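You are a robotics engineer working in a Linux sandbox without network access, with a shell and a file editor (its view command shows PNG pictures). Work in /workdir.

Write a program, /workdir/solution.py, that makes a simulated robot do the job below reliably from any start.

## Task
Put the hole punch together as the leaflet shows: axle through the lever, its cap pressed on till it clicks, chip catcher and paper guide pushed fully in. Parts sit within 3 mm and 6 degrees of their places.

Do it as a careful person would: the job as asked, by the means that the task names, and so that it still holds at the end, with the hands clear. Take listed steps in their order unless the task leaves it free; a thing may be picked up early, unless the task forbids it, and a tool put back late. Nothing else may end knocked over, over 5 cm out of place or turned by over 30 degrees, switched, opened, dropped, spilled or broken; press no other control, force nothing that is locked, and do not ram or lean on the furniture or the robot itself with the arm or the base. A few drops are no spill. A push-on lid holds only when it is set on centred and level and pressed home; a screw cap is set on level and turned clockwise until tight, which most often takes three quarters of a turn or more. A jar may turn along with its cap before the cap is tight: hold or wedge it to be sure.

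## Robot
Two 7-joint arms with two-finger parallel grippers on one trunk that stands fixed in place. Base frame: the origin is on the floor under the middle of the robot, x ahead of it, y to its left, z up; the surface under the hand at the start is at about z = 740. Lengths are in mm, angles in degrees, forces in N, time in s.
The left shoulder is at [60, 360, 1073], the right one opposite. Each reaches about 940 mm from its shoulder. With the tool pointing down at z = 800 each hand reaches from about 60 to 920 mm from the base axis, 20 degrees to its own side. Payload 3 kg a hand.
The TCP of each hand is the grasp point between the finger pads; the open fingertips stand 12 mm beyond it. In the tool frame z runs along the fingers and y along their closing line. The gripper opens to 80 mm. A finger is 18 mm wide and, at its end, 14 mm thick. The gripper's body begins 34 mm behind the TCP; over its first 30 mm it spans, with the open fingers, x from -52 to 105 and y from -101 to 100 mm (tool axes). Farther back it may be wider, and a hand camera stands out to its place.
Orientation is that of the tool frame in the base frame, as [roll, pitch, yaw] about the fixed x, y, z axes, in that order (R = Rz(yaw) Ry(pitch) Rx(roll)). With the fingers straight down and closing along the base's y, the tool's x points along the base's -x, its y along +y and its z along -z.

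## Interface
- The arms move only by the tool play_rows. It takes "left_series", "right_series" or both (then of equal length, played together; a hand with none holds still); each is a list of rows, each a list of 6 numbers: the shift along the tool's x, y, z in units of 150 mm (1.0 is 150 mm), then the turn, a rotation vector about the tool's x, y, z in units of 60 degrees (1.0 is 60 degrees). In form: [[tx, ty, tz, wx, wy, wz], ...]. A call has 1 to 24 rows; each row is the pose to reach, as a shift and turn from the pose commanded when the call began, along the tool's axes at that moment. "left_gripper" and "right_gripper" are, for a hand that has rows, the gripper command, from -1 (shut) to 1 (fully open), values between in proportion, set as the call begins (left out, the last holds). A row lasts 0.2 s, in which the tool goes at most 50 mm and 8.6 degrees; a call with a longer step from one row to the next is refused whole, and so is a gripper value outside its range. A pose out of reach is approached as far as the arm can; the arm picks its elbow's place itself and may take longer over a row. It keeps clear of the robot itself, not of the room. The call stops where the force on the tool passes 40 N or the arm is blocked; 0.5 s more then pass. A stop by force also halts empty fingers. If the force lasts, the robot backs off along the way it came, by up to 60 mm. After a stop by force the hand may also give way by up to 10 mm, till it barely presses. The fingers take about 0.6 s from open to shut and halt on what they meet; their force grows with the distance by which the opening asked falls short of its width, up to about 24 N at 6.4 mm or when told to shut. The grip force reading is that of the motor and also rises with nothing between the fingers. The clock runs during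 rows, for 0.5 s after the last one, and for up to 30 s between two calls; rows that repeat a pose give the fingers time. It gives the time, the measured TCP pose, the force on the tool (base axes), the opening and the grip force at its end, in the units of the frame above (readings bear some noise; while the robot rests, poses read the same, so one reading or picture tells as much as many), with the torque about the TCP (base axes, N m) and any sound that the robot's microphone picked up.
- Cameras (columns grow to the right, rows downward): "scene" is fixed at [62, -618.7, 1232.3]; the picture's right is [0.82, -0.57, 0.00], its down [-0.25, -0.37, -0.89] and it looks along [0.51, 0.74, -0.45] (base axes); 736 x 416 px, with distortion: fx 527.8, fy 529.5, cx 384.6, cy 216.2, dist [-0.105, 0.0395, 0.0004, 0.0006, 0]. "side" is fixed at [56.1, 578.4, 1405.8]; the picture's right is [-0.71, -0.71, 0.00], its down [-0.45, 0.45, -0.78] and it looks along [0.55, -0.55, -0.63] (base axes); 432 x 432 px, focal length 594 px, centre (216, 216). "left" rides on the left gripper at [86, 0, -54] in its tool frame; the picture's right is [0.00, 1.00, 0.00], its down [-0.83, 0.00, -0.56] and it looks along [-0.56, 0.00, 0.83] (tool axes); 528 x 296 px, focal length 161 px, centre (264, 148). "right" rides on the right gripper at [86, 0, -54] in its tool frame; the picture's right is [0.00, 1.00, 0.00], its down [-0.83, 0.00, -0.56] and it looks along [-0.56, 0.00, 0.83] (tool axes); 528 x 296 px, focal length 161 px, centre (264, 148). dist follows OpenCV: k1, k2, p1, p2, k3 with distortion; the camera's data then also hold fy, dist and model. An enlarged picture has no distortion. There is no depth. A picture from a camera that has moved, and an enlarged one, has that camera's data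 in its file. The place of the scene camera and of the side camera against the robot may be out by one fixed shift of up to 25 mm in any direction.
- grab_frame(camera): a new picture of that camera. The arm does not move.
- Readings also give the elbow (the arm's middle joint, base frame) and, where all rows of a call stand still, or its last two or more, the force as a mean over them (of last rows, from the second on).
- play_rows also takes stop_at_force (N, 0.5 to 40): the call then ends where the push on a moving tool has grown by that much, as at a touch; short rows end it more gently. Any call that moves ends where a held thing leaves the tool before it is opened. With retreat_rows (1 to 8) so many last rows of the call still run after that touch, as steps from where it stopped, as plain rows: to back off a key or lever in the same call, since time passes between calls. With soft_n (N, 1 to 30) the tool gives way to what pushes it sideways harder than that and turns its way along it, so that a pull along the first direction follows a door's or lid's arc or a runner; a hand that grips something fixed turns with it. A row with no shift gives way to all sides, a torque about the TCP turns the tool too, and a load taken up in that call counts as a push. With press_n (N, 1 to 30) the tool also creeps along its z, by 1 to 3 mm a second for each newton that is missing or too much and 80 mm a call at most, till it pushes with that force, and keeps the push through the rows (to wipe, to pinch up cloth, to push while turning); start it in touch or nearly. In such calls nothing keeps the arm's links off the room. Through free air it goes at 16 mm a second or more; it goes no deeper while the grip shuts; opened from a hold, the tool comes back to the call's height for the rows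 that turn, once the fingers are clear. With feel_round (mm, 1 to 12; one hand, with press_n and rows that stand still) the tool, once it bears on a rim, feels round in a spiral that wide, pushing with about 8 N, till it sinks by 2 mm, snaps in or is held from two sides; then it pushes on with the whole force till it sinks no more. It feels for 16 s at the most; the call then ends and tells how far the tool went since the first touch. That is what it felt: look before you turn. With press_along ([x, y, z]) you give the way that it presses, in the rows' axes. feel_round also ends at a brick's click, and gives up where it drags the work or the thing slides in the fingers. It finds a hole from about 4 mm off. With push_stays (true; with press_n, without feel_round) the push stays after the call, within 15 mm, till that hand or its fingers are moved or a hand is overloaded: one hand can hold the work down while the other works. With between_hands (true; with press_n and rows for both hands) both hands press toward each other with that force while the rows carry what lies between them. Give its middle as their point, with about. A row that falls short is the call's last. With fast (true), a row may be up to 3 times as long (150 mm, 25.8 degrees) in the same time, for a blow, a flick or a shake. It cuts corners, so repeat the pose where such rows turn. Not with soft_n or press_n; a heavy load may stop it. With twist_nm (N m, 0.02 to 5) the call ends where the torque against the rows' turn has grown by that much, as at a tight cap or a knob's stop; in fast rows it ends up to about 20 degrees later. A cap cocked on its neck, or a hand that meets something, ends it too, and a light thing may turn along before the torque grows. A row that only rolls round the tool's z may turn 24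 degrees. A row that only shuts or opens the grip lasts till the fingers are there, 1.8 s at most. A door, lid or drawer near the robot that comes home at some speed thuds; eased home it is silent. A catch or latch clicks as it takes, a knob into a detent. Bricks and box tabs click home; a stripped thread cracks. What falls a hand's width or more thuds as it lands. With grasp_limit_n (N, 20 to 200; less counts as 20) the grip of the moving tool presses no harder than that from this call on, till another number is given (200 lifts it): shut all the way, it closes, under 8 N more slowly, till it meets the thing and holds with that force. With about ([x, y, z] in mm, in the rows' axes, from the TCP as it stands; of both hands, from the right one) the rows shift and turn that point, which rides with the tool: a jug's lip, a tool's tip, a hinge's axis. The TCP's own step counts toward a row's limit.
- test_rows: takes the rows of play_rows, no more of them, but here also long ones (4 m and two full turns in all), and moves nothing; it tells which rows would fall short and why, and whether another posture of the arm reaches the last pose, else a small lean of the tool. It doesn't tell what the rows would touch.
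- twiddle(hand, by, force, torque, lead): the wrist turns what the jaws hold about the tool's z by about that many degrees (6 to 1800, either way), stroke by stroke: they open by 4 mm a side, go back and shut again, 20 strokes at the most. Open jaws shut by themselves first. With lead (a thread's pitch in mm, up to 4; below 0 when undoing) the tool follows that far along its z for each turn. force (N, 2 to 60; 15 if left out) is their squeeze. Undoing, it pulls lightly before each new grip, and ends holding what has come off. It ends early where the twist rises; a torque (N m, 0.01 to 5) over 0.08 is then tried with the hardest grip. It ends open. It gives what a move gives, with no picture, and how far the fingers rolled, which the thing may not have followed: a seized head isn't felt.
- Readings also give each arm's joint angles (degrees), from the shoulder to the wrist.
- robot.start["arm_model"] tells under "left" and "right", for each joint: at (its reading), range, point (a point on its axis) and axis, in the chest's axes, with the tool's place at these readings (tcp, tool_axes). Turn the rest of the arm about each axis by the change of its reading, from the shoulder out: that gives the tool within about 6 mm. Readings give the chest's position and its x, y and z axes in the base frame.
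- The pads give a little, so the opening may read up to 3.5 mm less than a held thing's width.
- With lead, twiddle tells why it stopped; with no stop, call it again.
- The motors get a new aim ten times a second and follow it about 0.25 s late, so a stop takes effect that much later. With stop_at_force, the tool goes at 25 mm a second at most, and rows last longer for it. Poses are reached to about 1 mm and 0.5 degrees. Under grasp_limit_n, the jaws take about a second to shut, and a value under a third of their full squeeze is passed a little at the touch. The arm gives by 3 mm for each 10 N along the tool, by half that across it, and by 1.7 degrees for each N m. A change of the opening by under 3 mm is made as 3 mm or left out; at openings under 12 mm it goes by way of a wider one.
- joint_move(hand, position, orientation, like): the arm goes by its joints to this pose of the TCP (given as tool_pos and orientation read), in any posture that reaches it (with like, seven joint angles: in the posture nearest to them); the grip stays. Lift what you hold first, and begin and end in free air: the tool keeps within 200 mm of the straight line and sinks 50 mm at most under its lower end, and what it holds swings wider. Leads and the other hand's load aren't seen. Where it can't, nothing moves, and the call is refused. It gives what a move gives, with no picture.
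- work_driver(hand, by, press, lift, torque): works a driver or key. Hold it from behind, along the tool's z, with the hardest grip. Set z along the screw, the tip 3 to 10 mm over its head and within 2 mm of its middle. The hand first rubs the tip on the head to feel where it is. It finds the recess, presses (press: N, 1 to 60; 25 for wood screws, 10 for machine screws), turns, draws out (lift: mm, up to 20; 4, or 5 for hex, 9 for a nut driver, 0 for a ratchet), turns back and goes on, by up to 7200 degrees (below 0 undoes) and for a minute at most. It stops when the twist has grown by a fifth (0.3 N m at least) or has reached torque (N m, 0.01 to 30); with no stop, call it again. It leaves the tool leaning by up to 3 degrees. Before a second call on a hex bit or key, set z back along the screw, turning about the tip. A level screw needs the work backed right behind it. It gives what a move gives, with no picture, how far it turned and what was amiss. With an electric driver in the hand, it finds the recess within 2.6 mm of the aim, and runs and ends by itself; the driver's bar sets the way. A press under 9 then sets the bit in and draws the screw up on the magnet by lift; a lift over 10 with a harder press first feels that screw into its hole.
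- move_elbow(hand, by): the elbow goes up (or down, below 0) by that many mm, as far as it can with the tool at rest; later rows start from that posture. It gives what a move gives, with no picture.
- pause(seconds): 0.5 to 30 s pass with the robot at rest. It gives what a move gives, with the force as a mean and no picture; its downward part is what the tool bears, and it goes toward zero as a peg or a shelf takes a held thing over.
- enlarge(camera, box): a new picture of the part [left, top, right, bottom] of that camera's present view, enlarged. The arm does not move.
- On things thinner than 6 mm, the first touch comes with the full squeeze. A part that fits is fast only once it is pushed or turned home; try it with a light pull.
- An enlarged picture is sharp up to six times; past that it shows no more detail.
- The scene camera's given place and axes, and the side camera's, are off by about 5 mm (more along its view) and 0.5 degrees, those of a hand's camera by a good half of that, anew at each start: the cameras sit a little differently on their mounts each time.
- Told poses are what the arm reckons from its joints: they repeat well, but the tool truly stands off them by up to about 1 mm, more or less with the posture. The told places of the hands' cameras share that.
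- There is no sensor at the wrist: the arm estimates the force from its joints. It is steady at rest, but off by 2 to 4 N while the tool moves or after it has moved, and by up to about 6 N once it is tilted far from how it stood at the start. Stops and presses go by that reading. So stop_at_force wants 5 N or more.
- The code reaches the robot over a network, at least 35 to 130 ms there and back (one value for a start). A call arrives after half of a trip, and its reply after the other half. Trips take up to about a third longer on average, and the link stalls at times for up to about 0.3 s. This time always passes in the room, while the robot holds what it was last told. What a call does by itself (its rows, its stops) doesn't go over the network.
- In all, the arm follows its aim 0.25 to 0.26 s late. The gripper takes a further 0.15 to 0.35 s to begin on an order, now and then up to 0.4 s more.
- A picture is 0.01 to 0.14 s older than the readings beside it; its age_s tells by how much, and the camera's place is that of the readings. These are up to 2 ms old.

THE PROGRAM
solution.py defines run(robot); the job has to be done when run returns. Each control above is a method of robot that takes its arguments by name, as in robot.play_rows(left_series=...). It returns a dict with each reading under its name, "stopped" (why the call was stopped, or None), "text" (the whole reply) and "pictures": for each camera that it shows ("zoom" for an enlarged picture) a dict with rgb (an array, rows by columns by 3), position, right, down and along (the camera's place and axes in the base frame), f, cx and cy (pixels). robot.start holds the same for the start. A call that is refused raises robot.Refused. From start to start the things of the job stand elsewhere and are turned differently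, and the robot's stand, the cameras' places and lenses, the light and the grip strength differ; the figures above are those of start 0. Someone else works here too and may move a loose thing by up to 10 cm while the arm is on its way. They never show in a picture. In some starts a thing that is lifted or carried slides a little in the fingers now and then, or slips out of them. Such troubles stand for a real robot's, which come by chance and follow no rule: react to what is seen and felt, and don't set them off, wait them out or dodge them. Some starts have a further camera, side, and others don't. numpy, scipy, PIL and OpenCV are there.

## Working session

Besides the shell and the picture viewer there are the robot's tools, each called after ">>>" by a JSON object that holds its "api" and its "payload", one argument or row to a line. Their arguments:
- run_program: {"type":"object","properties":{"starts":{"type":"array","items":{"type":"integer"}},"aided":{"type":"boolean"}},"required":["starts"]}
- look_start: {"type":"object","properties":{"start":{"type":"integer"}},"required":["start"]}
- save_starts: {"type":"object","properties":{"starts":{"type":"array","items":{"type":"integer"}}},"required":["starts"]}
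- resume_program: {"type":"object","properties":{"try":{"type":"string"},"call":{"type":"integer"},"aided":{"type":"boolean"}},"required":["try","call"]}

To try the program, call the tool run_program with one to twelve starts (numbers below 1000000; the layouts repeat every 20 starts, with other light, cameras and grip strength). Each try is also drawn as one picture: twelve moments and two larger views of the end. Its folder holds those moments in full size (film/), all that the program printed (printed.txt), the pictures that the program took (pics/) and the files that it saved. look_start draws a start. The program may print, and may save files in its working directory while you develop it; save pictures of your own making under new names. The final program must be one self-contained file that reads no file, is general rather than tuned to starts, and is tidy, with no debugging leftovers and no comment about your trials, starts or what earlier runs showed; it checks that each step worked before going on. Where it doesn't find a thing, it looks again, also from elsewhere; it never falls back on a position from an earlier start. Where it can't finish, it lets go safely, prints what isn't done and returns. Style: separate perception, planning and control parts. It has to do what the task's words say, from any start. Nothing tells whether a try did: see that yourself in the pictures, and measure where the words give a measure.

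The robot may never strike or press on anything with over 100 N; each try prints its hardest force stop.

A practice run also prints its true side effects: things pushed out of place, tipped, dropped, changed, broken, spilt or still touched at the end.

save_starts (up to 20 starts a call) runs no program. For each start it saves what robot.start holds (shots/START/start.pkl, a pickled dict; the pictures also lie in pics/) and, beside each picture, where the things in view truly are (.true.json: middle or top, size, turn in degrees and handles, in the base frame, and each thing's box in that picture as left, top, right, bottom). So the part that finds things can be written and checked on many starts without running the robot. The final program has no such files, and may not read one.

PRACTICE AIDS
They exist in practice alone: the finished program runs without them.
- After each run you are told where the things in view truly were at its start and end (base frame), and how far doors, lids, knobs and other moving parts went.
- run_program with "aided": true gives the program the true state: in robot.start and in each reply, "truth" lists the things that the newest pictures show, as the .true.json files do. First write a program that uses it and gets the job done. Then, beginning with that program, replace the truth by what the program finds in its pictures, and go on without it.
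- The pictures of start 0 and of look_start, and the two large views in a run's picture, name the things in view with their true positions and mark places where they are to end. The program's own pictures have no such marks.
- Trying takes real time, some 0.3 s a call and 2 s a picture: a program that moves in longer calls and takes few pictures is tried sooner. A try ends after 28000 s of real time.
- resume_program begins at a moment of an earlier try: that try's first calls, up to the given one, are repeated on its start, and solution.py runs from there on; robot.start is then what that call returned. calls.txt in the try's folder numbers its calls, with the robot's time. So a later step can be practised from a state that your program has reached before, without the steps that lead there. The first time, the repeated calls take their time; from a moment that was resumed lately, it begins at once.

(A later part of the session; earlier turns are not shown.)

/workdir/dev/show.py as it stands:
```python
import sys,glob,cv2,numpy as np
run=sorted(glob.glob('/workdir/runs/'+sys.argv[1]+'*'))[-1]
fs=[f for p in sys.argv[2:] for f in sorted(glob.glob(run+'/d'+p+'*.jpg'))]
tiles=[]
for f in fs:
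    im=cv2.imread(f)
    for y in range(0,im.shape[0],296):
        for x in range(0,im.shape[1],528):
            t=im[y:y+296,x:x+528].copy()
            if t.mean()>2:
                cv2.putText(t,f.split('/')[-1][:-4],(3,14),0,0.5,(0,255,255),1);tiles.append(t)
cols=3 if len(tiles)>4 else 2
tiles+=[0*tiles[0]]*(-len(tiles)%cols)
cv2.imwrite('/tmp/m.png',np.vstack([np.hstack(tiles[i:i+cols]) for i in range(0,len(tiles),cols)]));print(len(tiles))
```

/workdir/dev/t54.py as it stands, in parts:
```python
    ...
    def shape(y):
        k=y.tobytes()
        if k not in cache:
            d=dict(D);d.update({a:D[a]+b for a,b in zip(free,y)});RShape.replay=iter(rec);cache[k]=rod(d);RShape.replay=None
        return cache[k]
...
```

```bash
cd /workdir/dev; W=200 ./tf 035_start195 100 330 | head -90
```

```text
[101|369] shut left 13.1 37.6
[110|401] measure dframe [0.13 0.44 0.76 0.07 0.02 0.02] dload [0.2 -0. 0.07 0. 0.1 0.] part [14.44 -40.12 64.06 -0. 0. 1.] 0.32
[118|412] measure dframe [-0.01 -0.05 0.12 -0. 0.01 0.06] dload [0. -0. 0. 0. -0. 0.] part [14.23 -39.67 52.64 0. -0. 1.] 0.23
[126|422] measure dframe [-0.03 0.05 -0.12 -0. 0.01 -0.01] dload [0. 0. 0. -0. 0. -0.] part [15.54 -40.47 44.96 -0. 0. 1.] 0.28
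[134|442] examine spring short 0.0 share 0.46 [0. 0. 0. 0. 0. 0.]
[141|462] inspect pin True [617.13 -208.75 745.84] axis [0.05 0.99 0.14] share 0.53
[141|466] plan pin left 2.3 [618 -189 757] lean15@-93 yaw-93 -> [639 91 819] lean68@36 yaw-144 g[45.1 0. 8.] short 0
[150|483] shut left 14.7 38.2
[160|516] measure dframe [-1.59 -1.44 -0.09 -0.02 -0.11 0.11] dload [1.58 0. -1.88 0.02 -0.71 0.05] part [15.29 -39.51 83.15 0.01 0.01 1.] 0.50
[166|525] measure dframe [0.26 0.25 -0.19 0. 0. -0.03] dload [-0. -0. -0. 0. -0.01 0.] part [14.9 -40.32 69.46 -0. 0. 1.] 0.46
[174|534] measure dframe [-0.01 -0.05 0.16 -0. 0.01 -0.04] dload [-0. 0. 0. -0. -0. 0.] part [15.19 -40.19 48.6 0. -0. 1.] 0.45
[178|541] call left {'stop_at_force': 8} stopped: stopped in row 4 ( [] [638.9 89.8 834.3] F [1.1 -2.1 0.1] Fo [-1.3 -0.5 0.2] w 14.7
[178|541] NOT IN
[187|567] measure dframe [0.13 0.23 -0.14 0. -0.13 0.06] dload [-0.02 0. -0.18 0. 0.08 0.02] part [15.33 -40.09 81.59 -0. 0. 1.] 0.50
[195|577] measure dframe [-0.13 0. 0.02 -0. 0.01 -0.01] dload [-0. 0. 0. -0. -0. 0.] part [14.3 -40.08 68.87 0. -0.01 1.] 0.49
[203|586] measure dframe [-0.01 0.04 0.11 -0. 0.01 -0.03] dload [-0. 0. 0. -0. 0. 0.] part [14.75 -39.87 49.55 -0. 0. 1.] 0.43
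[207|595] call left {'stop_at_force': 8} stopped: stopped in row 6 ( [] [638.6 90.2 825.2] F [2.2 -1.8 0.6] Fo [-0.6 -1.3 -0.2] w 14.7
[207|595] NOT IN
[216|623] measure dframe [0.01 0.08 -0.15 -0.04 -0.02 0.02] dload [-0. 0.02 0.04 0.01 -0. 0.08] part [14.97 -39.9 81.26 0. -0.01 1.] 0.50
[222|630] measure dframe [-0.06 -0.19 -0.07 0. -0. -0.03] dload [0. -0. 0. 0. -0. 0.] part [15.52 -39.85 69.71 0. 0. 1.] 0.49
[228|638] measure dframe [0.09 0.09 0.1 -0. 0. 0.01] dload [-0. 0. -0. -0. -0. -0.] part [14.73 -39.89 48.96 -0. -0. 1.] 0.46
[232|644] call left {'stop_at_force': 8} stopped: stopped in row 6 ( [] [638.8 90.4 825.5] F [2.1 -2.6 3.1] Fo [0.2 -1.4 0.1] w 14.7
[232|644] NOT IN
[232|644] SETBACK the pin does not go in
[236|661] call left {'stop_at_force': 6} stopped: stopped in row 8 ( [] [558.6 15.4 764.5] F [0.8 -1.4 1.7] Fo [-0.2 -0.4 -0.8] w 14.7
[258|723] survey [630.9 134.72 748. 0. 0. -0.] lever[644 380 759] 0.49 catcher[430 3 758] 0.49 guide[454 336 760] 0.41 axle[706 -42 766] 0.45 pin[541 15 755] 0.49 pin[651 216 756] 0.38 cap[580 -119 76
[265|759] examine spring short 0.0 share 0.37 [0. 0. 0. 0. 0. 0.]
[271|778] examine spring short 0.0 share 0.46 [0. 0. 0. 0. 0. 0.]
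[279|803] inspect pin True [541.61 16.3 753.84] axis [0.99 0.01 0.14] share 0.49
[279|805] plan pin right 2.1 [562 16 764] lean15@-180 yaw-180 -> [638 176 819] lean68@-18 yaw162 g[45.1 0. 7.] short 0
[286|819] shut right 14.7 38.4
[295|849] measure dframe [-0.22 1.21 0.19 -0.01 -0.01 0.11] dload [1.29 -0.02 -1.1 -0. 2.22 -0.05] part [17.06 37.87 83.12 -0.03 0.01 1.] 0.52
[303|861] measure dframe [0.03 -0.2 -0.24 0.01 -0. 0.05] dload [-0. 0. 0. 0. -0. 0.] part [13.96 40.12 69.48 0. 0. 1.] 0.51
[311|872] measure dframe [0.03 0.08 0.12 0.01 -0.01 0.02] dload [0. -0. 0. 0. 0. -0.] part [14.45 40.51 49.55 0. 0. 1.] 0.50
[319|885] measure dframe [0.25 0.11 -0.07 0.01 -0.01 0.01] dload [-0. 0. 0. -0. -0. 0.] part [15.1 40.1 26.65 -0. -0. 1.] 0.52
[329|913] examine pin short 0.0 share 0.46 [0. 0. 0. 0. 0. 0.]
```

```bash
cd /workdir/dev; W=200 ./tf 035_start195 715 1100 | head -120
```

```text
[715|1865] examine catcher short 0.3 share 0.46 [0.33 0. 0. 0. 0. 0.]
[716|1869] MISS right [-1.34 -2.69 0.05 -0.05 0.3 -0.19] [-0.4 -0.4 -2.2] q[1 -23 -8 136 -11 80 -28] d[-10 -3 3] gap 472
[721|1881] inspect guide True [454.28 336.11 760.38] axis [-0.53 -0.84 -0.09] share 0.41
[721|1882] plan guide left 1.6 [418 279 761] lean35@56 yaw-122 -> [590 246 772] lean30@-89 yaw91 g[139.4 0. 20.] short 0
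[729|1897] shut left 21.4 38.4
[732|1908] call left {} stopped: stopped in row 22 [] [497.4 313.6 871.7] F [-0.2 -1.7 1.5] Fo [-1. -0.4 -1.5] w 0.0
[732|1908] SETBACK a move was stopped: stopped in row 22 (left hand): the held thing left the tool; the commanded pose is now the measured one
[751|1934] survey [635.32 136.84 748. 0. 0. 0.76] guide[480 320 755] 0.47
[756|1950] examine catcher short 0.3 share 0.39 [0.31 0. 0. 0. 0. 0.]
[762|1966] inspect guide True [479.35 319.7 755.38] axis [0.92 0.38 0.06] share 0.38
[762|1972] plan guide left 3.0 [535 356 767] lean31@-62 yaw-69 -> [426 -21 772] lean35@90 yaw-90 g[137.4 -8. 26.] STAGING
[767|1985] call left {'stop_at_force': 8} stopped: stopped in row 5 ( [] [534.5 352.5 773.2] F [1.5 -0.7 0.] Fo [-2.1 -0.9 -0.8] w 25.0
[767|1985] SETBACK the fingers do not get down to the guide
[786|2012] survey [635.14 136.65 748. 0. 0. 0.84] guide[480 319 755] 0.42
[787|2018] straighten left q[-50 -30 37 137 7 79 -46] d[35 15 -15] gap 289
[793|2029] examine catcher short 0.9 share 0.35 [0.89 0. 0. 0. 0. 0.]
[794|2032] MISS right [1.36 2.31 -3.26 0.35 0.4 0.19] [-0.6 -0.8 -1.1] q[9 -24 -14 136 -14 81 -25] d[-17 -6 6] gap 569
[800|2047] inspect guide True [479.85 319.65 756.21] axis [0.92 0.38 0.06] share 0.41
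[800|2052] plan guide None
[800|2052] SETBACK the guide cannot be gripped
[819|2081] survey [635.13 136.83 748. 0. 0. 0.84] 
[824|2098] examine catcher short 1.0 share 0.41 [0.98 0. 0. 0. 0. 0.]
[842|2121] survey [635.12 136.65 748. 0. 0. 0.8] 
[849|2143] SETBACK the guide is not on its seat
[849|2143] examine guide short 0.0 share 0.00 [-6. -0.19 -0.09 -0.13 0.02 -0.01]
[854|2155] search_at [653.79 231.52 748.] []
[859|2168] search_at [609.7 146.04 769.] []
[865|2182] search_at [609.91 126.04 769.] []
[870|2195] search_at [744.53 162.48 748.] []
[876|2210] search_at [655.82 41.53 748.] []
[883|2227] search_at [745.07 112.48 748.] []
[889|2243] search_at [490.79 314.7 748.] []
[894|2256] search_at [310.79 314.78 748.] []
[899|2272] search_at [490.87 494.7 748.] []
[904|2286] search_at [490.71 134.7 748.] []
[909|2300] search_at [670.79 314.62 748.] []
[914|2318] search_at [310.87 494.78 748.] []
[919|2334] search_at [310.71 134.78 748.] []
[924|2350] search_at [670.87 494.62 748.] []
[929|2364] search_at [670.71 134.62 748.] []
[930|2371] straighten left q[32 -28 -35 135 -22 84 -18] d[-37 -14 14] gap 606
[936|2386] search_at [490.63 -45.3 748.] []
[941|2405] search_at [310.63 -45.22 748.] [(array([465.49, -82.71, 759.65]), np.float64(0.25), 22)]
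[946|2427] inspect guide False [467.72 -86.02 751.93] axis [0.13 -0.99 0.11] share 0.10
[952|2446] search_at [670.63 -45.38 748.] []
[957|2463] search_at [490.55 -225.3 748.] [(array([528.83, -145.26, 755.25]), np.float64(0.28), 42)]
[962|2486] inspect guide False [542.29 -148.62 759.05] axis [-1. -0. -0.] share 0.13
[968|2505] search_at [310.55 -225.22 748.] []
[973|2523] search_at [670.55 -225.38 748.] []
[973|2523] SETBACK no guide is to be found
[992|2561] survey [635.19 136.9 748. 0. 0. 0.76] guide[481 320 755] 0.47
[997|2588] examine catcher short 0.5 share 0.38 [0.49 -0. 0. 0. 0. 0.]
[1003|2611] inspect guide True [479.51 319.29 755.4] axis [0.92 0.38 0.06] share 0.38
[1003|2617] plan guide left 3.0 [535 356 767] lean31@-62 yaw-69 -> [426 -21 772] lean35@90 yaw-90 g[137.4 -8. 26.] STAGING
[1008|2636] call left {'stop_at_force': 8} stopped: stopped in row 5 ( [] [537.1 353.4 773.2] F [1.9 -0.3 -0.5] Fo [-0.8 -0.6 -0.9] w 25.0
[1008|2636] SETBACK the fingers do not get down to the guide
[1028|2676] survey [635.06 136.94 748. 0. 0. 0.83] guide[480 320 755] 0.43
[1034|2700] examine catcher short 0.6 share 0.35 [0.57 0. 0. 0. 0. 0.]
[1035|2705] MISS right [1.37 2.16 -0.05 -0.05 -0.3 0.19] [-1.6 0.7 -2.3] q[5 -24 -12 137 -12 80 -26] d[-13 -5 5] gap 515
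[1040|2724] inspect guide True [479.57 319.31 755.24] axis [0.92 0.38 0.06] share 0.38
[1040|2730] plan guide None
[1040|2730] SETBACK the guide cannot be gripped
[1044|2750] MISS right [0.02 0.55 2.47 0.36 0. 0.09] [-1.2 -0.4 -1.5] q[22 24 9 76 7 99 30] d[2 -1 0] gap 106
[1059|2774] survey [635.23 136.66 748. 0. 0. 0.83] guide[658 -360 748] 0.21
[1064|2803] examine catcher short 0.1 share 0.38 [0.15 0. 0. 0. 0. 0.]
[1065|2808] MISS right [-0.16 2.24 2.41 0.5 0.1 -0.] [-0.9 0.4 0.] q[-39 35 36 105 -11 54 -119] d[34 -23 15] gap 559
[1069|2820] inspect guide False [614.92 -365.89 749.14] axis [-1. -0.03 0.05] share 0.08
[1087|2851] survey [635.08 136.9 748. 0. 0. 0.74] 
[1095|2887] SETBACK the guide is not on its seat
[1095|2887] examine guide short 0.0 share 0.00 [-5.78 -0.41 -0.09 0.03 -0.18 0.46]
[1100|2901] search_at [653.58 231.76 748.] []
```

```bash
cd /workdir/dev; W=200 ./tf 035_start195 329 440 | head -50; W=200 ./tf 035_start195 630 715 | head -30;  python3 show.py 035_start195 762 76[3-7]
```

```text
[329|913] examine pin short 0.0 share 0.46 [0. 0. 0. 0. 0. 0.]
[334|928] inspect pin True [649.05 217.41 753.87] axis [-0.35 0.93 0.13] share 0.47
[334|930] plan pin left 2.8 [642 236 765] lean15@-69 yaw-69 -> [639 90 819] lean68@36 yaw-144 g[45.1 0. 8.] short 0
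[342|945] shut left 14.7 37.9
[345|950] call left {} stopped: stopped in row 4 ( [] [642.9 234.5 873.6] F [1.8 -0.9 0.] Fo [-0.7 0. -0.8] w 0.0
[345|950] SETBACK a move was stopped: stopped in row 4 (left hand): the held thing left the tool; the commanded pose is now the measured one
[364|1011] survey [631.21 134.73 748. 0. 0. 0.02] lever[644 380 759] 0.49 catcher[430 3 758] 0.48 guide[454 336 760] 0.38 axle[707 -42 767] 0.43 pin[622 248 754] 0.44 cap[580 -119 762] 0.48
[370|1041] examine spring short 0.0 share 0.54 [0. 0. 0. 0. 0. 0.]
[375|1053] examine spring short 0.0 share 0.44 [0. 0. 0. 0. 0. 0.]
[380|1065] examine pin short 0.0 share 0.46 [0. 0. 0. 0. 0. 0.]
[386|1079] inspect pin True [620.68 248.96 753.83] axis [-0.93 0.33 0.14] share 0.34
[386|1080] plan pin right 2.8 [598 257 764] lean37@-19 yaw161 -> [639 97 823] lean45@-18 yaw-18 g[49.1 0. 7.] short 0
[396|1097] shut right 14.4 37.8
[407|1125] measure dframe [-1.14 0.93 1.36 -0.01 0.06 0.13] dload [0.27 -0.04 1.34 0.17 1.56 -0.11] part [15.16 -40.63 78.81 0.03 -0. 1.] 0.45
[415|1134] measure dframe [0.05 -0.04 -0.16 0.01 -0. 0.] dload [-0. -0. -0. 0. 0. -0.] part [13.89 -39.64 69.35 0. -0. 1.] 0.35
[423|1143] measure dframe [0.15 0.06 0.01 0.01 -0.01 0.02] dload [0. -0. 0. 0. -0. -0.] part [15.52 -40.06 49.04 -0.01 0. 1.] 0.35
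[429|1151] measure dframe [-0.22 0.21 0.22 0. -0. -0.03] dload [0. -0. 0. 0. 0. -0.] part [15.21 -40.27 26.47 -0. 0. 1.] 0.15
[432|1158] straighten right q[33 -29 -36 135 -22 84 -17] d[-38 -15 14] gap 591
[438|1169] examine pin short 0.0 share 0.45 [0. 0. 0. 0. 0. 0.]
[635|1619] inspect catcher True [429.71 3.47 759.] axis [0.85 -0.52 0.07] share 0.39
[635|1621] plan catcher right 1.4 [485 -31 770] lean26@144 yaw-31 -> [649 37 771] lean30@91 yaw-89 g[131. 0. 19.] short 22
[643|1639] shut right 30.3 37.5
[655|1675] measure dframe [0.16 1.17 -0.09 0.01 -0.06 -0.15] dload [-2.53 0. 1.31 1.09 -0.12 0.53] part [14.41 -80.51 1.72 0.01 -1. 0.] 0.33
[664|1690] measure dframe [-0.54 -0.25 0.22 -0.01 0.01 -0.04] dload [0.01 0. -0.01 -0.01 0. 0.] part [15.69 -65.54 4.95 -0. -1. -0.01] 0.34
[673|1714] touch left [638 213 764] lean50@-90 yaw90 [0.3 2.8 -3.7] q[-30 50 37 113 42 35 49] d[25 -22 11] gap 163
[677|1739] call right {'stop_at_force': 12} stopped: None [] [648. -36.5 773.9] F [-0.5 -2.4 -1.7] Fo [0. 2.4 -2.4] w 30.3
[677|1739] fed True [14.83 -43.81 4.4]
[678|1755] call right {'stop_at_force': 15} stopped: None [] [648.3 39. 773.9] F [-0.9 -4.2 -4.1] Fo [-0.2 3. -1.6] w 30.3
[689|1791] examine catcher short 21.8 share 0.35 [21.81 0. -0. 0. 0. 0.]
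[690|1795] straighten right q[32 -29 -35 136 -22 84 -17] d[-37 -14 14] gap 529
[697|1807] touch left [639 214 765] lean50@-90 yaw90 [0.5 1.6 -1.9] q[-31 51 38 113 41 35 50] d[26 -23 11] gap 608
[698|1809] shut right 0.0 27.3
[703|1818] touch right [649 21 771] lean40@91 yaw-89 [-1. -0.2 0.9] q[11 51 21 97 51 27 68] d[2 -3 1] gap 105
[704|1821] call right {'stop_at_force': 17} stopped: None [] [649.4 39.2 770.3] F [-0.2 -1.2 0.5] Fo [0.5 0.7 -1.8] w 0.0
[705|1837] call right {'stop_at_force': 27} stopped: stopped in row 24 [] [652.6 46. 771.3] F [-1.1 -5.2 2.1] Fo [2.4 1. -1.5] w 0.0
[715|1865] examine catcher short 0.3 share 0.46 [0.33 0. 0. 0. 0. 0.]
4
```

View /tmp/m.png

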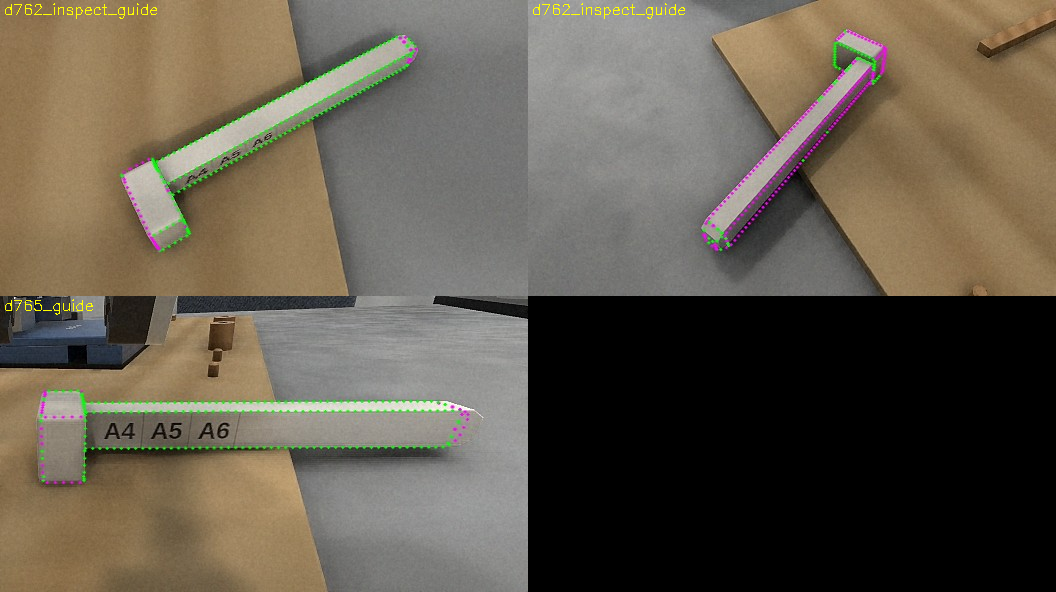

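```bash
cd /workdir/dev; ls ../runs/035_start195*/pics | grep "^76[0-9]\|^72[0-9]\|^73[0-2]"; python3 - <<'E'
import cv2,glob,numpy as np
fs=[glob.glob('/workdir/runs/035_start195*/pics/%03d_*.png'%n) for n in (759,760,761,762,765)]
print(fs)
ims=[cv2.imread(f[0])[::-1,::-1] for f in fs if f]
print([i.shape for i in ims])
a=ims[-1]
h,w=a.shape[:2]
crop=cv2.resize(a[int(h*.25):int(h*.6),int(w*.72):],None,fx=5*528/w,fy=5*528/w,interpolation=cv2.INTER_CUBIC)
cv2.imwrite('/tmp/m.png',np.clip(crop*1.5,0,255))
E
cat src/22_scene.py
```

```text
767_zoom.json
767_zoom.png
[[], [], [], [], []]
[]


# ======================================================================================================================
# Perception: what is known of the scene
# ======================================================================================================================

KIT = {"lever": 1, "catcher": 1, "guide": 1, "axle": 1, "pin": 2, "cap": 1, "spring": 2}
KIT_ORDER = {kind: rank for rank, kind in enumerate(KIT)}
ROUND = ("spring", "pin", "axle", "cap")
SMALL = ("spring", "pin", "cap")
BALANCE = {"lever": 30, "catcher": 85, "guide": 85, "axle": 92, "pin": 35, "cap": 9, "spring": 10}
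UPRIGHT = turn(Y, -90)
TABLE_HEIGHT = 740.0


class Thing:
    """A part of the kit; once it is fitted, it has a `seat` on the frame and is `short` of home by so much."""

    def __init__(self, kind, place):
        self.kind, self.pose, self.shape = kind, place, SHAPES[kind]
        self.evidence = self.share = self.short = 0.0
        self.seat, self.clicked = None, False

    @property
    def middle(self):
        return apply(self.pose, self.shape.middle)

    def overlaps(self, other):
        return any(np.mean(a.shape.distance(apply(inverse(a.pose) @ b.pose, b.shape.skin())) < 2.5) > 0.3
                   for a, b in ((self, other), (other, self)))


def levelled(kind, place):
    """A round part's pose, spun about its axis so that its y is horizontal."""
    if kind not in ROUND:
        return place
    side, top = across(place[:3, 0])
    return pose(place[:3, 3], np.column_stack([place[:3, 0], side, top]))


def end_for_end(kind, place):
    return place @ pose(2 * SHAPES[kind].middle[0] * X) @ turn(Z, 180)


def flattened(place, height):
    """The pose of something that stands flat at a height."""
    return pose((*place[:2, 3], height)) @ turn(Z, np.degrees(np.arctan2(place[1, 0], place[0, 0])))


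class Scene:
    """The board, the frame, the parts and the things that stand about them."""

    def __init__(self):
        self.board = self.frame = self.first_frame = self.leaflet = None
        self.clutter = self.bumps = np.zeros((0, 3))
        self.things, self.mistakes = [], []

    @property
    def table(self):
        return self.board[2, 3] - BOARD_THICKNESS

    def move_frame(self, place):
        self.frame = flattened(place, self.board[2, 3])
        for thing in self.things:
            if thing.seat is not None:
                thing.pose = self.frame @ thing.seat.before(thing.short)

    def loose(self, kind):
        return [thing for thing in self.things if thing.kind == kind and thing.seat is None]

    def fitted(self, kind):
        return [thing for thing in self.things if thing.kind == kind and thing.seat is not None]

    def free_seats(self, kind):
        return [seat for seat in SEATS[kind] if not any(thing.seat is seat for thing in self.things)]

    def dismiss(self, thing):
        """Forgets a part that is not there, and keeps it from being found again."""
        self.things.remove(thing)
        self.mistakes.append(thing)

    def forgive(self):
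        """Forgets the finds that were dismissed and the places at which the fingers met something."""
        self.mistakes, self.bumps = [], self.bumps[:0]

    def solids(self, without=()):
        """Shapes and poses of what stands on the board."""
        parts = [(thing.shape, thing.pose) for thing in self.things if thing not in without]
        return [(SHAPES["frame"], self.frame)] + parts + [(SHAPES["bushings"], self.board)]

    def surroundings(self):
        return [(SHAPES["board"], self.board)] + [(SHAPES["leaflet"], self.leaflet)] * (self.leaflet is not None)

    def has_room_for(self, thing):
        """Whether a loose part at its pose would be outside the frame and the larger parts."""
        skin = apply(thing.pose, thing.shape.skin())
        small = [other for other in self.things if other is thing or KIT_ORDER[other.kind] > KIT_ORDER[thing.kind]]
        return all(np.mean(shape.distance(apply(inverse(place), skin)) < -1.5) < 0.15
                   for shape, place in self.solids(small)[:-1])

    def ground(self, points, inset=0.0):
        """The height of the table, board or frame under each point."""
        heights = [SHAPES[kind].heights(apply(inverse(place), points), inset) + place[2, 3]
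                   for kind, place in (("board", self.board), ("frame", self.frame))]
        return np.maximum(np.max(heights, axis=0), self.table)

    def settle(self, kind, place, tipping=24):
        """The pose in which a part comes to rest if it is let down from this one and may tip by so much."""
        balance, axis = apply(place, BALANCE[kind] * X), across(place[:3, 0])[0]
        pitches = np.unique(np.linspace(-tipping, tipping, 25))
        poses = [shifted(turn(axis, pitch) @ shifted(place, -balance), balance) for pitch in pitches]
        points = np.array([apply(p, np.vstack([SHAPES[kind].corners, SHAPES[kind].skin(7.0)])) for p in poses])
        hover = (points[..., 2] - self.ground(points.reshape(-1, 3), 1.5).reshape(len(poses), -1)).min(axis=1)
        return shifted(poses[hover.argmax()], -hover.max() * Z)

    def snap(self, kind, place):
        """A round part's pose, put right where it is nearly upright or nearly at rest on the ground."""
        if kind not in ROUND:
            return place
        middle, upright = SHAPES[kind].middle, abs(place[2, 0]) > 0.95
        if upright:
            place = pose(apply(place, middle)) @ turn(Y, -90 * np.sign(place[2, 0])) @ pose(-middle)
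        settled = self.settle(kind, levelled(kind, place), 0 if upright else 6 if kind in SMALL else 2.4)
        return settled if np.linalg.norm(apply(settled, middle) - apply(place, middle)) < 3.5 else placeTraceback (most recent call last):
  File "<stdin>", line 6, in <module>
IndexError: list index out of range
```

View /tmp/m.png

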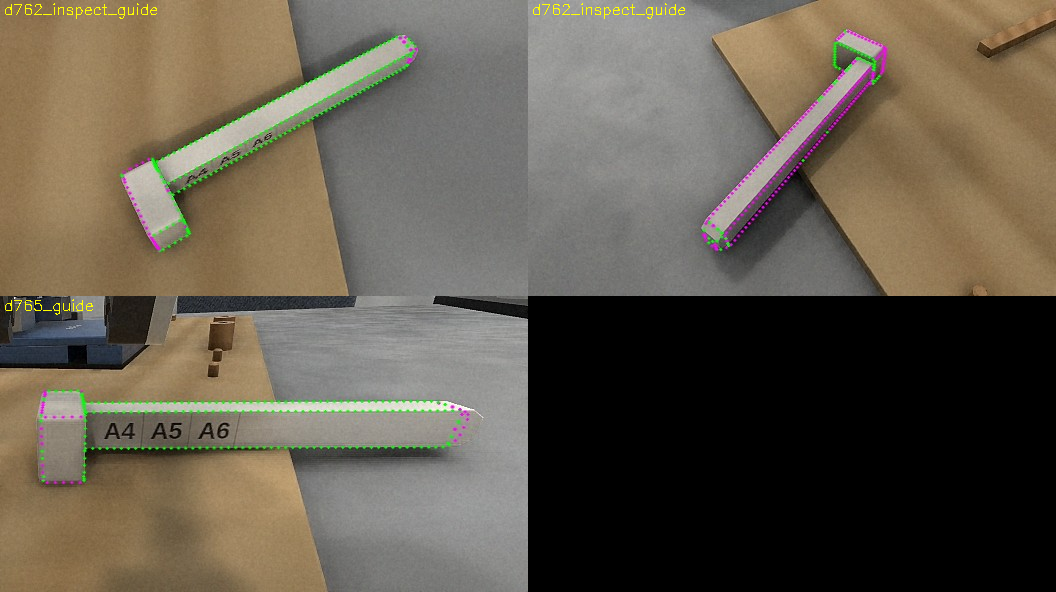

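```bash
cd /workdir/dev; ls ../runs/035_start195*/pics | grep png | tr '\n' ' ' | cut -c1-1500; echo; sed -n 715,770p ../runs/035_start195*/calls.txt | cut -c1-110
```

```text
000_left.png 000_right.png 000_scene.png 000_side.png 006_zoom.png 009_zoom.png 016_zoom.png 019_zoom.png 023_left.png 024_right.png 030_left.png 031_right.png 032_zoom.png 033_zoom.png 034_zoom.png 035_zoom.png 036_zoom.png 037_zoom.png 038_zoom.png 039_zoom.png 040_zoom.png 041_zoom.png 042_zoom.png 043_zoom.png 049_zoom.png 053_zoom.png 059_zoom.png 066_zoom.png 069_zoom.png 072_zoom.png 075_zoom.png 083_zoom.png 084_zoom.png 092_zoom.png 093_zoom.png 1000_zoom.png 1001_zoom.png 1002_zoom.png 1004_zoom.png 1007_zoom.png 1010_zoom.png 1011_zoom.png 1012_zoom.png 1013_zoom.png 1015_zoom.png 1016_zoom.png 1017_zoom.png 1018_zoom.png 1020_zoom.png 1023_zoom.png 1026_zoom.png 1027_zoom.png 1028_zoom.png 1029_zoom.png 102_zoom.png 1031_zoom.png 1032_zoom.png 1033_zoom.png 1034_zoom.png 1041_left.png 1042_right.png 1043_zoom.png 1044_zoom.png 1045_zoom.png 1046_zoom.png 1047_zoom.png 1048_zoom.png 1049_zoom.png 1050_zoom.png 1051_zoom.png 1052_zoom.png 1053_zoom.png 1054_zoom.png 1057_zoom.png 1059_zoom.png 1062_zoom.png 1065_zoom.png 1068_zoom.png 106_zoom.png 1077_left.png 1078_right.png 1079_zoom.png 1080_zoom.png 1081_zoom.png 1082_zoom.png 1083_zoom.png 1084_zoom.png 1085_zoom.png 1086_zoom.png 1087_zoom.png 1088_zoom.png 1089_zoom.png 108_zoom.png 1090_zoom.png 1093_zoom.png 1096_zoom.png 1100_zoom.png 1103_zoom.png 1109_left.png 1110_right.png 1111_zoom.png 1112_zoom.png 1113_zoom.png 1114_zoom.png 1115_zoom.png 1116_zoom.png 1117_zoom.png 1118_zoom.png 1119_zoom.png 1120_

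715 1363.9 s enlarge
716 1368.4 s play_rows
717 1371.5 s play_rows
718 1371.6 s enlarge
719 1377.0 s play_rows
720 1378.6 s play_rows
721 1378.6 s enlarge
722 1383.4 s play_rows
723 1387.9 s play_rows
724 1388.0 s enlarge
725 1389.0 s play_rows
726 1390.8 s play_rows
727 1391.7 s play_rows
728 1392.7 s play_rows
729 1394.2 s play_rows
730 1394.3 s enlarge
731 1395.9 s play_rows
732 1400.9 s play_rows
733 1403.6 s play_rows
734 1406.0 s play_rows
735 1408.0 s play_rows
736 1411.5 s play_rows
737 1413.3 s play_rows
738 1413.3 s grab_frame
739 1413.4 s grab_frame
740 1413.5 s enlarge
741 1413.6 s enlarge
742 1413.7 s enlarge
743 1413.7 s enlarge
744 1413.8 s enlarge
745 1413.9 s enlarge
746 1414.0 s enlarge
747 1414.1 s enlarge
748 1414.2 s enlarge
749 1414.2 s enlarge
750 1414.3 s enlarge
751 1414.4 s enlarge
752 1427.4 s play_rows
753 1430.8 s play_rows
754 1430.9 s enlarge
755 1435.9 s play_rows
756 1436.0 s enlarge
757 1440.5 s play_rows
758 1445.8 s play_rows
759 1445.9 s enlarge
760 1451.3 s play_rows
761 1452.9 s play_rows
762 1452.9 s enlarge
763 1462.4 s play_rows
764 1465.9 s play_rows
765 1466.0 s enlarge
766 1467.0 s play_rows
767 1468.6 s play_rows
768 1472.9 s play_rows
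769 1475.5 s play_rows
770 1477.2 s play_rows
```

```bash
cd /workdir/dev; cat src/24_search.py
```

```text
# ======================================================================================================================
# Perception: finding things
# ======================================================================================================================

TINTS = {"lever": "red", "pin": "gold", "cap": "black", "spring": "steel", "axle": "grey", "catcher": "grey", "guide": "grey"}
ROLLS = {"lever": (0, 180), "catcher": (0, -90, 90), "guide": (0, -90, 90)}
RADII = {"spring": 6, "cap": 5, "pin": 14}
IN_HAND, SLIP, ASKEW = np.array([(2, 0.5, 2, 1.5, 5, 1.5), (6, 0, 6, 0, 12, 0), (0, 1, 0, 5, 0, 3)])
EVIDENCE = operator.attrgetter("evidence")
RESTS = {"axle": pose((104.5, -102.3, 18.3)) @ turn(Z, -90), "cap": pose((-21, -263, 13.9)) @ turn(Z, 90)}


class TopView:
    """A view laid out flat on a horizontal plane, with x along its columns and y along its rows."""

    def __init__(self, view, low, high, level, cell=1.0):
        self.view, self.level, self.cell = view, level, cell
        x, y = np.meshgrid(np.arange(low[0], high[0], cell), np.arange(low[1], high[1], cell))
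        self.points = np.dstack([x, y, np.full(x.shape, level)])
        self.pixels = view.project(self.points)
        self.valid = view.holds(self.pixels, 6)
        self.wanted = np.ones(x.shape, bool)
        self.rgb = sample(view.smooth, self.pixels)

    def mask(self, name):
        return (tint(name, self.rgb / self.view.grey) & self.valid).astype(np.float32)

    def cover(self, solids, border=2):
        """Takes the cells that these solids hide out of the search."""
        hidden = np.zeros(self.valid.shape, np.uint8)
        for shape, place in solids:
            for rings in shape.rings:
                corners, eye = apply(place, np.vstack(rings)), self.view.camera[:3, 3]
                flat = eye + (corners - eye) * (eye[2] - self.level) / np.maximum(eye[2] - corners[:, 2:], 10)
                cells = (flat - self.points[0, 0])[:, :2] / self.cell
                cv2.fillConvexPoly(hidden, cv2.convexHull(cells.astype(np.int32)), 1)
        self.valid = self.valid & ~cv2.dilate(hidden, np.ones((2 * border + 1,) * 2)).astype(bool)

    def peaks(self, scores, count, apart):
        """The cells with the highest scores, each well away from the better ones."""
        scores = np.where(self.valid & self.wanted, scores, 0).astype(np.float32)
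        for _ in range(count):
            cell = np.unravel_index(scores.argmax(), scores.shape)
            if scores[cell] <= 0:
                return
            yield cell
            cv2.circle(scores, cell[::-1], apart, 0, -1)

    def match(self, shape, posture, colour, count):
        """The places of its middle, and the headings, at which a shape's outline and colour fit best."""
        eye = shape.middle + 5000 * posture[2, :3]
        points, tangents = shape.edge_points(eye), apply(posture, shape.tangents)
        seen = (np.abs(tangents[:, 2]) < 0.5) & ~shape.hides(points, eye)
        spots = apply(posture, points[seen] - shape.middle) @ (1, 1j, 0) / 2
        doubled = -(tangents[seen, :2] @ (1, 1j)) ** 2
        field = edge_field(sample((self.view.matte if shape.shiny else self.view).smooth, self.pixels))
        field = field * self.valid * cv2.dilate(self.mask(colour), np.ones((5, 5)))
        field = cv2.GaussianBlur(np.dstack([field.real, field.imag]), (0, 0), 1.3)[::2, ::2]
        half, headings, scores = int(shape.extent / 2) + 2, np.arange(0, 360, 4), []
        for spin in np.exp(1j * np.radians(headings)):
            kernel = np.zeros((2 * half + 1,) * 2, np.complex64)
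            cells = np.round(spots * spin)
            kernel[cells.imag.astype(int) + half, cells.real.astype(int) + half] = doubled * spin ** 2
            scores.append(cv2.filter2D(field[..., 0], -1, kernel.real, borderType=cv2.BORDER_CONSTANT)
                          + cv2.filter2D(field[..., 1], -1, kernel.imag, borderType=cv2.BORDER_CONSTANT))
        best = np.kron(np.max(scores, axis=0), np.ones((2, 2)))[:self.valid.shape[0], :self.valid.shape[1]]
        return [(self.points[i, j], headings[np.argmax([s[i // 2, j // 2] for s in scores])])
                for i, j in self.peaks(best, count, 40)]

    def centroid(self, weights, spot, radius):
        weights = weights * (np.linalg.norm(self.points - spot, axis=2) < radius)
        return np.tensordot(weights, self.points) / weights.sum() if weights.any() else spot

    def blobs(self, weights, size, count, least):
        """The middles of the strongest blobs."""
        density = cv2.GaussianBlur((weights * self.valid).astype(np.float32), (0, 0), size / 4)
        return [self.points[cell] for cell in self.peaks(density - least, count, int(size))]


def postures_of(kind):
    """The rotations in which a small round part may rest."""
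    lying = [turn(Z, heading) for heading in range(0, 180 if kind == "spring" else 360, 10 if kind == "pin" else 15)]
    return lying + [UPRIGHT] + [inverse(UPRIGHT)] * (kind != "spring")


def guesses(kind, top, roll):
    """Rough places of a kind of part: where its middle is seen, and the rotations worth trying there."""
    mask = top.mask(TINTS[kind])
    if kind == "pin":
        spots = [top.centroid(mask, spot, radius) for spot in top.blobs(mask, 30, 2, 0.15) for radius in (42, 22)]
    elif kind == "cap":
        spots = top.blobs(mask - 1.5 * cv2.blur(mask, (45, 45)), 22, 2, 0.2)
    elif kind == "spring":
        shade = top.rgb.mean(axis=2) / top.view.grey.mean()
        spots = top.blobs(np.minimum(np.abs(cv2.GaussianBlur(shade, (0, 0), 2.0) - shade), 0.25) * mask, 20, 4, 0.025)
    else:
        return [(spot, [turn(Z, heading + more) @ turn(X, roll) for more in (-1.5, 0, 1.5, 178.5, 180, 181.5)])
                for spot, heading in top.match(SHAPES[kind], turn(X, roll), TINTS[kind], 2)]
    return [(spot, postures_of(kind)) for spot in spots]


def rest_along(scene, kind, eye, spot, rotation, tipping):
    """The resting pose of a part whose middle lies on the ray from the eye through the spot."""
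    shape, middle = SHAPES[kind], spot
    for _ in range(2):
        place = pose(middle) @ rotation @ pose(-shape.middle)
        if kind == "pin" and rotation[2, 0] > 0.9:
            place = shifted(place, (scene.board[2, 3] - place[2, 3]) * Z)
        else:
            place = scene.settle(kind, place, tipping)
        settled = apply(place, shape.middle)
        middle = eye + (spot - eye) * (settled[2] - eye[2]) / (spot[2] - eye[2])
    return shifted(place, middle - settled)


def slide_onto(view, kind, place, radius):
    """Moves a pose across the view to where the picture bears it out best; also returns the evidence."""
    outline = Outline(view, SHAPES[kind], inverse(view.camera) @ place)
    evidence, _, shift = outline.slide(radius, TINTS.get(kind))
    return shifted(place, view.camera[:3, :2] @ shift / outline.scale), evidence


def appraise(views, kind, place):
    """A part at this pose, with the evidence for it in the views and the share of its outline that they bear out."""
    outlines = [Outline(view, SHAPES[kind], inverse(view.camera) @ place) for view in views]
    evidence, shares = np.array([outline.slide(1.0, TINTS.get(kind))[:2] for outline in outlines]).T
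    lengths = [outline.lengths.sum() for outline in outlines]
    thing = Thing(kind, levelled(kind, place))
    thing.evidence, thing.share = evidence.sum(), shares @ lengths / max(sum(lengths), 30)
    return thing


def closer_fit(views, kind, place, spreads=(3, 3, 2, 3, 3, 4)):
    body = Body(SHAPES[kind], place, spreads)
    return appraise(refine(views, [body], (3, 2, 1.5, 1, 0.7), views[0].station), kind, body.pose)


def identify(scene, kind, views, spot, rotations, radius):
    """The best fit of a resting part round a spot of the first view."""
    view, shape, eye = views[0], SHAPES[kind], views[0].camera[:3, 3]
    tries = []
    for rotation, tipping in itertools.product(rotations, (24,) if kind in SMALL else (24, 0)):
        place, evidence = slide_onto(view, kind, rest_along(scene, kind, eye, spot, rotation, tipping), radius)
        tries.append((place, rotation, evidence + sum(slide_onto(other, kind, place, 3)[1] for other in views[1:])))
    found = []
    for (place, rotation, _), tipping in itertools.product(sorted(tries, key=lambda item: -item[2])[:3], (24, 0)):
        place = rest_along(scene, kind, eye, apply(place, shape.middle), rotation, tipping)
        found.append(closer_fit(views, kind, slide_onto(view, kind, place, 4)[0], (3, 3, 0.7, 2, 2, 6)))
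    return max(found, key=EVIDENCE)


def at_any_slant(views, kind, middle):
    """The best fit of a part that leans on something, round a point that two views show."""
    across_views, tries = np.vstack([view.camera[:3, :2].T for view in views]), []
    for heading, pitch in itertools.product(range(0, 360, 15), range(-60, 61, 15)):
        place = pose(middle) @ turn(Z, heading) @ turn(Y, pitch) @ pose(-SHAPES[kind].middle)
        slides = [(slide_onto(view, kind, place, 10)[0] - place)[:3, 3] @ view.camera[:3, :2] for view in views]
        place = shifted(place, np.linalg.lstsq(across_views, np.concatenate(slides), rcond=0.1)[0])
        tries.append((sum(slide_onto(view, kind, place, 2.5)[1] for view in views), place))
    tries.sort(key=lambda item: -item[0])
    return max((closer_fit(views, kind, place, (3, 3, 3, 8, 8, 8)) for _, place in tries[:4]), key=EVIDENCE)


def right_way_round(views, place, expected):
    """The cap's pose or that pose end for end, going by where its dark hole is seen, or else by the expected pose."""
    rings = np.multiply.outer((2.5, 6.8), [(0, np.cos(t), np.sin(t)) for t in np.arange(16) * np.pi / 8])

    def evidence(option):
        total = 0.02 * option[:3, 0] @ expected[:3, 0]
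        for view in views:
            pixels = view.project(apply(slide_onto(view, "cap", option, 2.5)[0], rings))
            inner, outer = np.log(sample(view.smooth.mean(axis=2), pixels) + 2)
            eye = view.camera[:3, 3]
            facing = option[:3, 0] @ unit(option[:3, 3] - eye)
            if facing > 0.25 and not hidden(option[None, :3, 3], eye, view.blockers, SHAPES["cap"])[0]:
                total += facing * np.clip(np.percentile(outer, 25) - np.median(inner) - 0.45, -0.45, 0.6)
        return total

    return max(place, end_for_end("cap", place), key=evidence)


def recognise(scene, thing, views):
    """The best fit of a part in close views: near the pose that it is thought to have, or at rest in another."""
    kind, views = thing.kind, sorted(views, key=lambda view: view.camera[2, 2])
    body, middle = Body(thing.shape, thing.pose, None), pose(thing.shape.middle)
    body.search(views, (4.5, 4.5, 3, 0, 0, 3), np.full(6, 1.5), 1.5)
    found = [closer_fit(views, kind, body.pose)]

    def shake(limits, steps):
        body.pose = max(found, key=EVIDENCE).pose
        poses = np.array([body.pose @ middle @ nudge(six) @ inverse(middle) for six in grid(limits, steps)])
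        return [closer_fit(views, kind, place) for place, _ in body.choose(views, poses, 1.5)]

    if kind in SMALL:
        found.append(identify(scene, kind, views, thing.middle, postures_of(kind), 8))
        if kind == "pin" and max(found, key=EVIDENCE).share < 0.33:
            found.append(at_any_slant(views, kind, thing.middle))
    else:
        found += shake((36, 4.5, 3, 0, 0, 2), (1.5, 1.5, 3, 1, 1, 1))
        best = max(found, key=EVIDENCE)
        heading = flattened(shifted(best.pose, -best.pose[:3, 3]), 0)
        rotations = [heading @ turn(Z, more) @ turn(X, roll) for more in (0, 180) for roll in ROLLS.get(kind, (0,))]
        found.append(identify(scene, kind, views, best.middle, rotations, 8))
        for _ in range(0 if kind in ROUND else 2):
            found += shake((0, 4.5, 6, 20, 10, 0), (1, 1.5, 1.5, 5, 1.25, 1))
    best = max(found, key=EVIDENCE)
    if kind == "cap":
        best.pose = right_way_round(views, best.pose, thing.pose)
    return best


def grip_guesses(kind, load, expected, views, slip, askew):
    """Poses in the hand, with their spreads, that are worth a closer fit; the first view is that hand's own.

    The part may have slid and swung between the pads by `slip` times the usual, and a large one may sit askew.
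    """
    freedom = np.array([1, 1, 1, 1, 0.15 if kind == "cap" else 1 if kind in SMALL else min(slip, 1) ** 1.5, 1])
    swing = 80 / max(np.linalg.norm(apply(expected, load.shape.corners), axis=1).max(), 20)
    bodies = [Body(load.shape, expected, None, load.hand) for _ in range(1 + (askew and kind not in SMALL))]
    for body in bodies[1:]:
        body.search(views[:1], ASKEW, np.full(6, 0.5), 0.8)
    for body in bodies:
        found = body.search(views, SLIP * freedom * slip, (1.2, 1, 1.2, 1, swing, 1), 1.2, 0.05 / load.shape.trust ** 0.6)
        for place, _ in found[:1 if kind in SMALL else 3]:
            yield place, IN_HAND * freedom * min(slip, 1)


def top_view(scene, view, low, high, level):
    """A top view in which what is known to stand on the table is left out of the search."""
    top = TopView(view, low, high, level)
    on_frame = int(level > scene.frame[2, 3] + 20)
    top.cover(scene.solids()[on_frame:-1] + scene.surroundings()[1:])
    return top


def find_parts(scene, views):
    """Replaces the scene's loose parts by those that the views show best."""
    before = [thing for thing in scene.things if thing.seat is None]
    scene.things = [thing for thing in scene.things if thing.seat is not None]
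    for view in views:
        view.blockers = list(view.blockers) + scene.solids()
    tops = []
    for view in views:
        eye, middle = view.camera[:3, 3], scene.board[:3, 3]
        top = top_view(scene, view, (middle[0] - 390, eye[1] - 330), (middle[0] + 200, eye[1] + 330), middle[2] + 6)
        top.wanted = (top.points[..., 1] - middle[1]) * np.sign(eye[1] - middle[1]) > -25
        tops.append(top)
    for kind in KIT:
        add_parts(scene, kind, tops, CHANCE, [thing.pose for thing in before if thing.kind == kind])
        for top in tops:
            top.cover([(thing.shape, thing.pose) for thing in scene.loose(kind)])


def add_parts(scene, kind, tops, least_share, likely=()):
    """Looks for a kind of part in top views and at its likely poses, and keeps as many of the best finds as the kit has."""
    wanted, found = KIT[kind] - len(scene.fitted(kind)), scene.loose(kind)
    likely = [*likely, scene.board @ RESTS[kind]] if kind in RESTS else likely
    for top, place in itertools.product(tops, likely if wanted else ()):
        found.append(appraise([top.view], kind, slide_onto(top.view, kind, place, 4)[0]))
        found[-1].evidence *= 1.5
    for roll in ROLLS.get(kind, (0,)) if wanted else ():
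        if not (roll and found and max(found, key=EVIDENCE).share > 0.35):
            found += [identify(scene, kind, [top.view], *guess, RADII.get(kind, 18))
                      for top in tops for guess in guesses(kind, top, roll)]
    scene.things = [thing for thing in scene.things if thing not in found]
    for thing in sorted(found, key=EVIDENCE, reverse=True):
        others = [other for other in scene.things + scene.mistakes if other.kind == kind]
        plausible = thing.share > least_share and not any(map(thing.overlaps, others)) and scene.has_room_for(thing)
        if plausible and len(scene.loose(kind)) < wanted:
            scene.things.append(thing)


def hiding_places(scene, last_seen):
    """Spots to search when a part is not seen from above: on and round the frame, then all over the table."""
    near = apply(scene.frame, [(110, 25, 0), (110, -25, 0), (-25, 10, 21), (-25, -10, 21), (20, 95, 0), (20, -95, 0)])
    far = apply(scene.board, [(x, y, 0) for x in (-110, 70, -290) for y in (0, -180, 180, -360, 360)])
    return [spot for spots in (near, far) for spot in sorted(spots, key=lambda spot: np.linalg.norm(spot - last_seen))]


def blue_spot(views, height):
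    """Roughly where the frame is, going by its colour."""
    spots = []
    for view in views:
        eye = view.camera[:3, 3]
        top = TopView(view, eye[:2] - (350, 600), eye[:2] + 600, height + 35, 5.0)
        spots += [(cv2.GaussianBlur(top.mask("blue"), (0, 0), 10), top)]
    density, top = max(spots, key=lambda item: item[0].max())
    cell = np.unravel_index(density.argmax(), density.shape)
    return top.points[cell] - 35 * Z if density[cell] > 0.2 else None


def find_frame(scene, views, spot):
    """The frame's pose: where it was last seen, or round a rough place with any heading; None if it is at neither."""
    def closer(place, bonus):
        body, seen = Body(SHAPES["frame"], place, (5, 5, 0.5, 0.1, 0.1, 3)), [copy.copy(view) for view in views]
        for view in seen:
            view.blockers = view.blockers + [(thing.shape, place @ thing.seat.pose) for thing in scene.things if thing.seat]
        body.search(seen, (6, 6, 0, 0, 0, 4), (1.5, 1.5, 1, 1, 1, 1), 1.5)
        return body.share(refine(seen, [body], (3, 2, 1.5, 1))) + bonus, body.pose

    fits = [(0.22, None)] + ([] if scene.frame is None else [closer(scene.frame, 0.1)])
    if spot is not None:
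        bodies = [Body(SHAPES["frame"], pose(spot) @ turn(Z, yaw), None) for yaw in range(-180, 180, 12)]
        best = max(bodies, key=lambda body: body.search(views, (45, 45, 0, 0, 0, 4), (5, 5, 1, 1, 1, 4), 4)[0][1])
        fits.append(closer(best.pose, 0))
    return max(fits, key=lambda fit: fit[0])[1]


def find_board(views, frame):
    """The pose of the board on which the frame stands."""
    body = Body(SHAPES["board"], flattened(frame, frame[2, 3]), (3, 3, 0.05, 0.02, 0.02, 1))
    body.search(views, (70, 70, 0, 0, 0, 6), (5, 5, 1, 1, 1, 1.5), 4)
    refine(views, [body], (6, 4, 2, 1.5))
    return flattened(body.pose, frame[2, 3])


def ring_contrast(view, inner, outer, places):
    """For each pose, how much brighter the picture is at the inner points than at the outer ones."""
    brightness, total = cv2.GaussianBlur(np.log(view.smooth.mean(axis=2) + 10), (0, 0), 0.8), 0
    pixels = [view.project(np.einsum("nij,mj->nmi", places[:, :3, :3], ring) + places[:, None, :3, 3]) for ring in (inner, outer)]
    step = sample(brightness, pixels[0]) - sample(brightness, pixels[1])
    return (np.clip(step, -0.3, 0.3) * view.holds(pixels[0]) * view.holds(pixels[1])).sum(axis=1)


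def find_leaflet(scene, views):
    """The pose of the bright card behind the board, if there is one."""
    shape = SHAPES["leaflet"]
    inward = np.cross(shape.tangents, shape.planes[0, 4, :3])
    inward *= np.sign(np.sum(inward * (shape.points.mean(axis=0) - shape.points), axis=1))[:, None]
    place = scene.board @ pose((220, 0, -BOARD_THICKNESS))
    for width, steps in ((10, (8, 12, 3)), (3, (1.5, 2, 0.5))):
        grid = itertools.product(np.arange(-11, 12) * steps[0], np.arange(-12, 13) * steps[1], np.arange(-5, 6) * steps[2])
        places = np.array([place @ pose((x, y, 0)) @ turn(Z, yaw) for x, y, yaw in grid])
        contrast = sum(ring_contrast(view, shape.points + width * inward, shape.points - width * inward, places) for view in views)
        place = places[contrast.argmax()]
    return place if contrast.max() > 5 else None


def find_clutter(scene, views):
    """Points on the heap of cloth beside the board, taken to rise steeply from its rim."""
    points = [np.zeros((0, 3))]
    for view in views:
        eye = view.camera[:3, 3]
        top = TopView(view, eye[:2] - (350, 500), eye[:2] + 500, scene.table, 5.0)
        heap = cv2.morphologyEx(top.mask("teal").astype(np.uint8), cv2.MORPH_CLOSE, np.ones((3, 3)))
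        inside = cv2.distanceTransform(cv2.morphologyEx(heap, cv2.MORPH_OPEN, np.ones((5, 5))), cv2.DIST_L2, 3) * top.cell
        chosen = (inside > 0) & (np.sign(top.points[..., 1] - scene.board[1, 3]) == np.sign(eye[1] - scene.board[1, 3]))
        points.append(top.points[chosen] + np.outer(np.minimum(1.5 * inside[chosen], 150), Z))
    return np.vstack(points)
```

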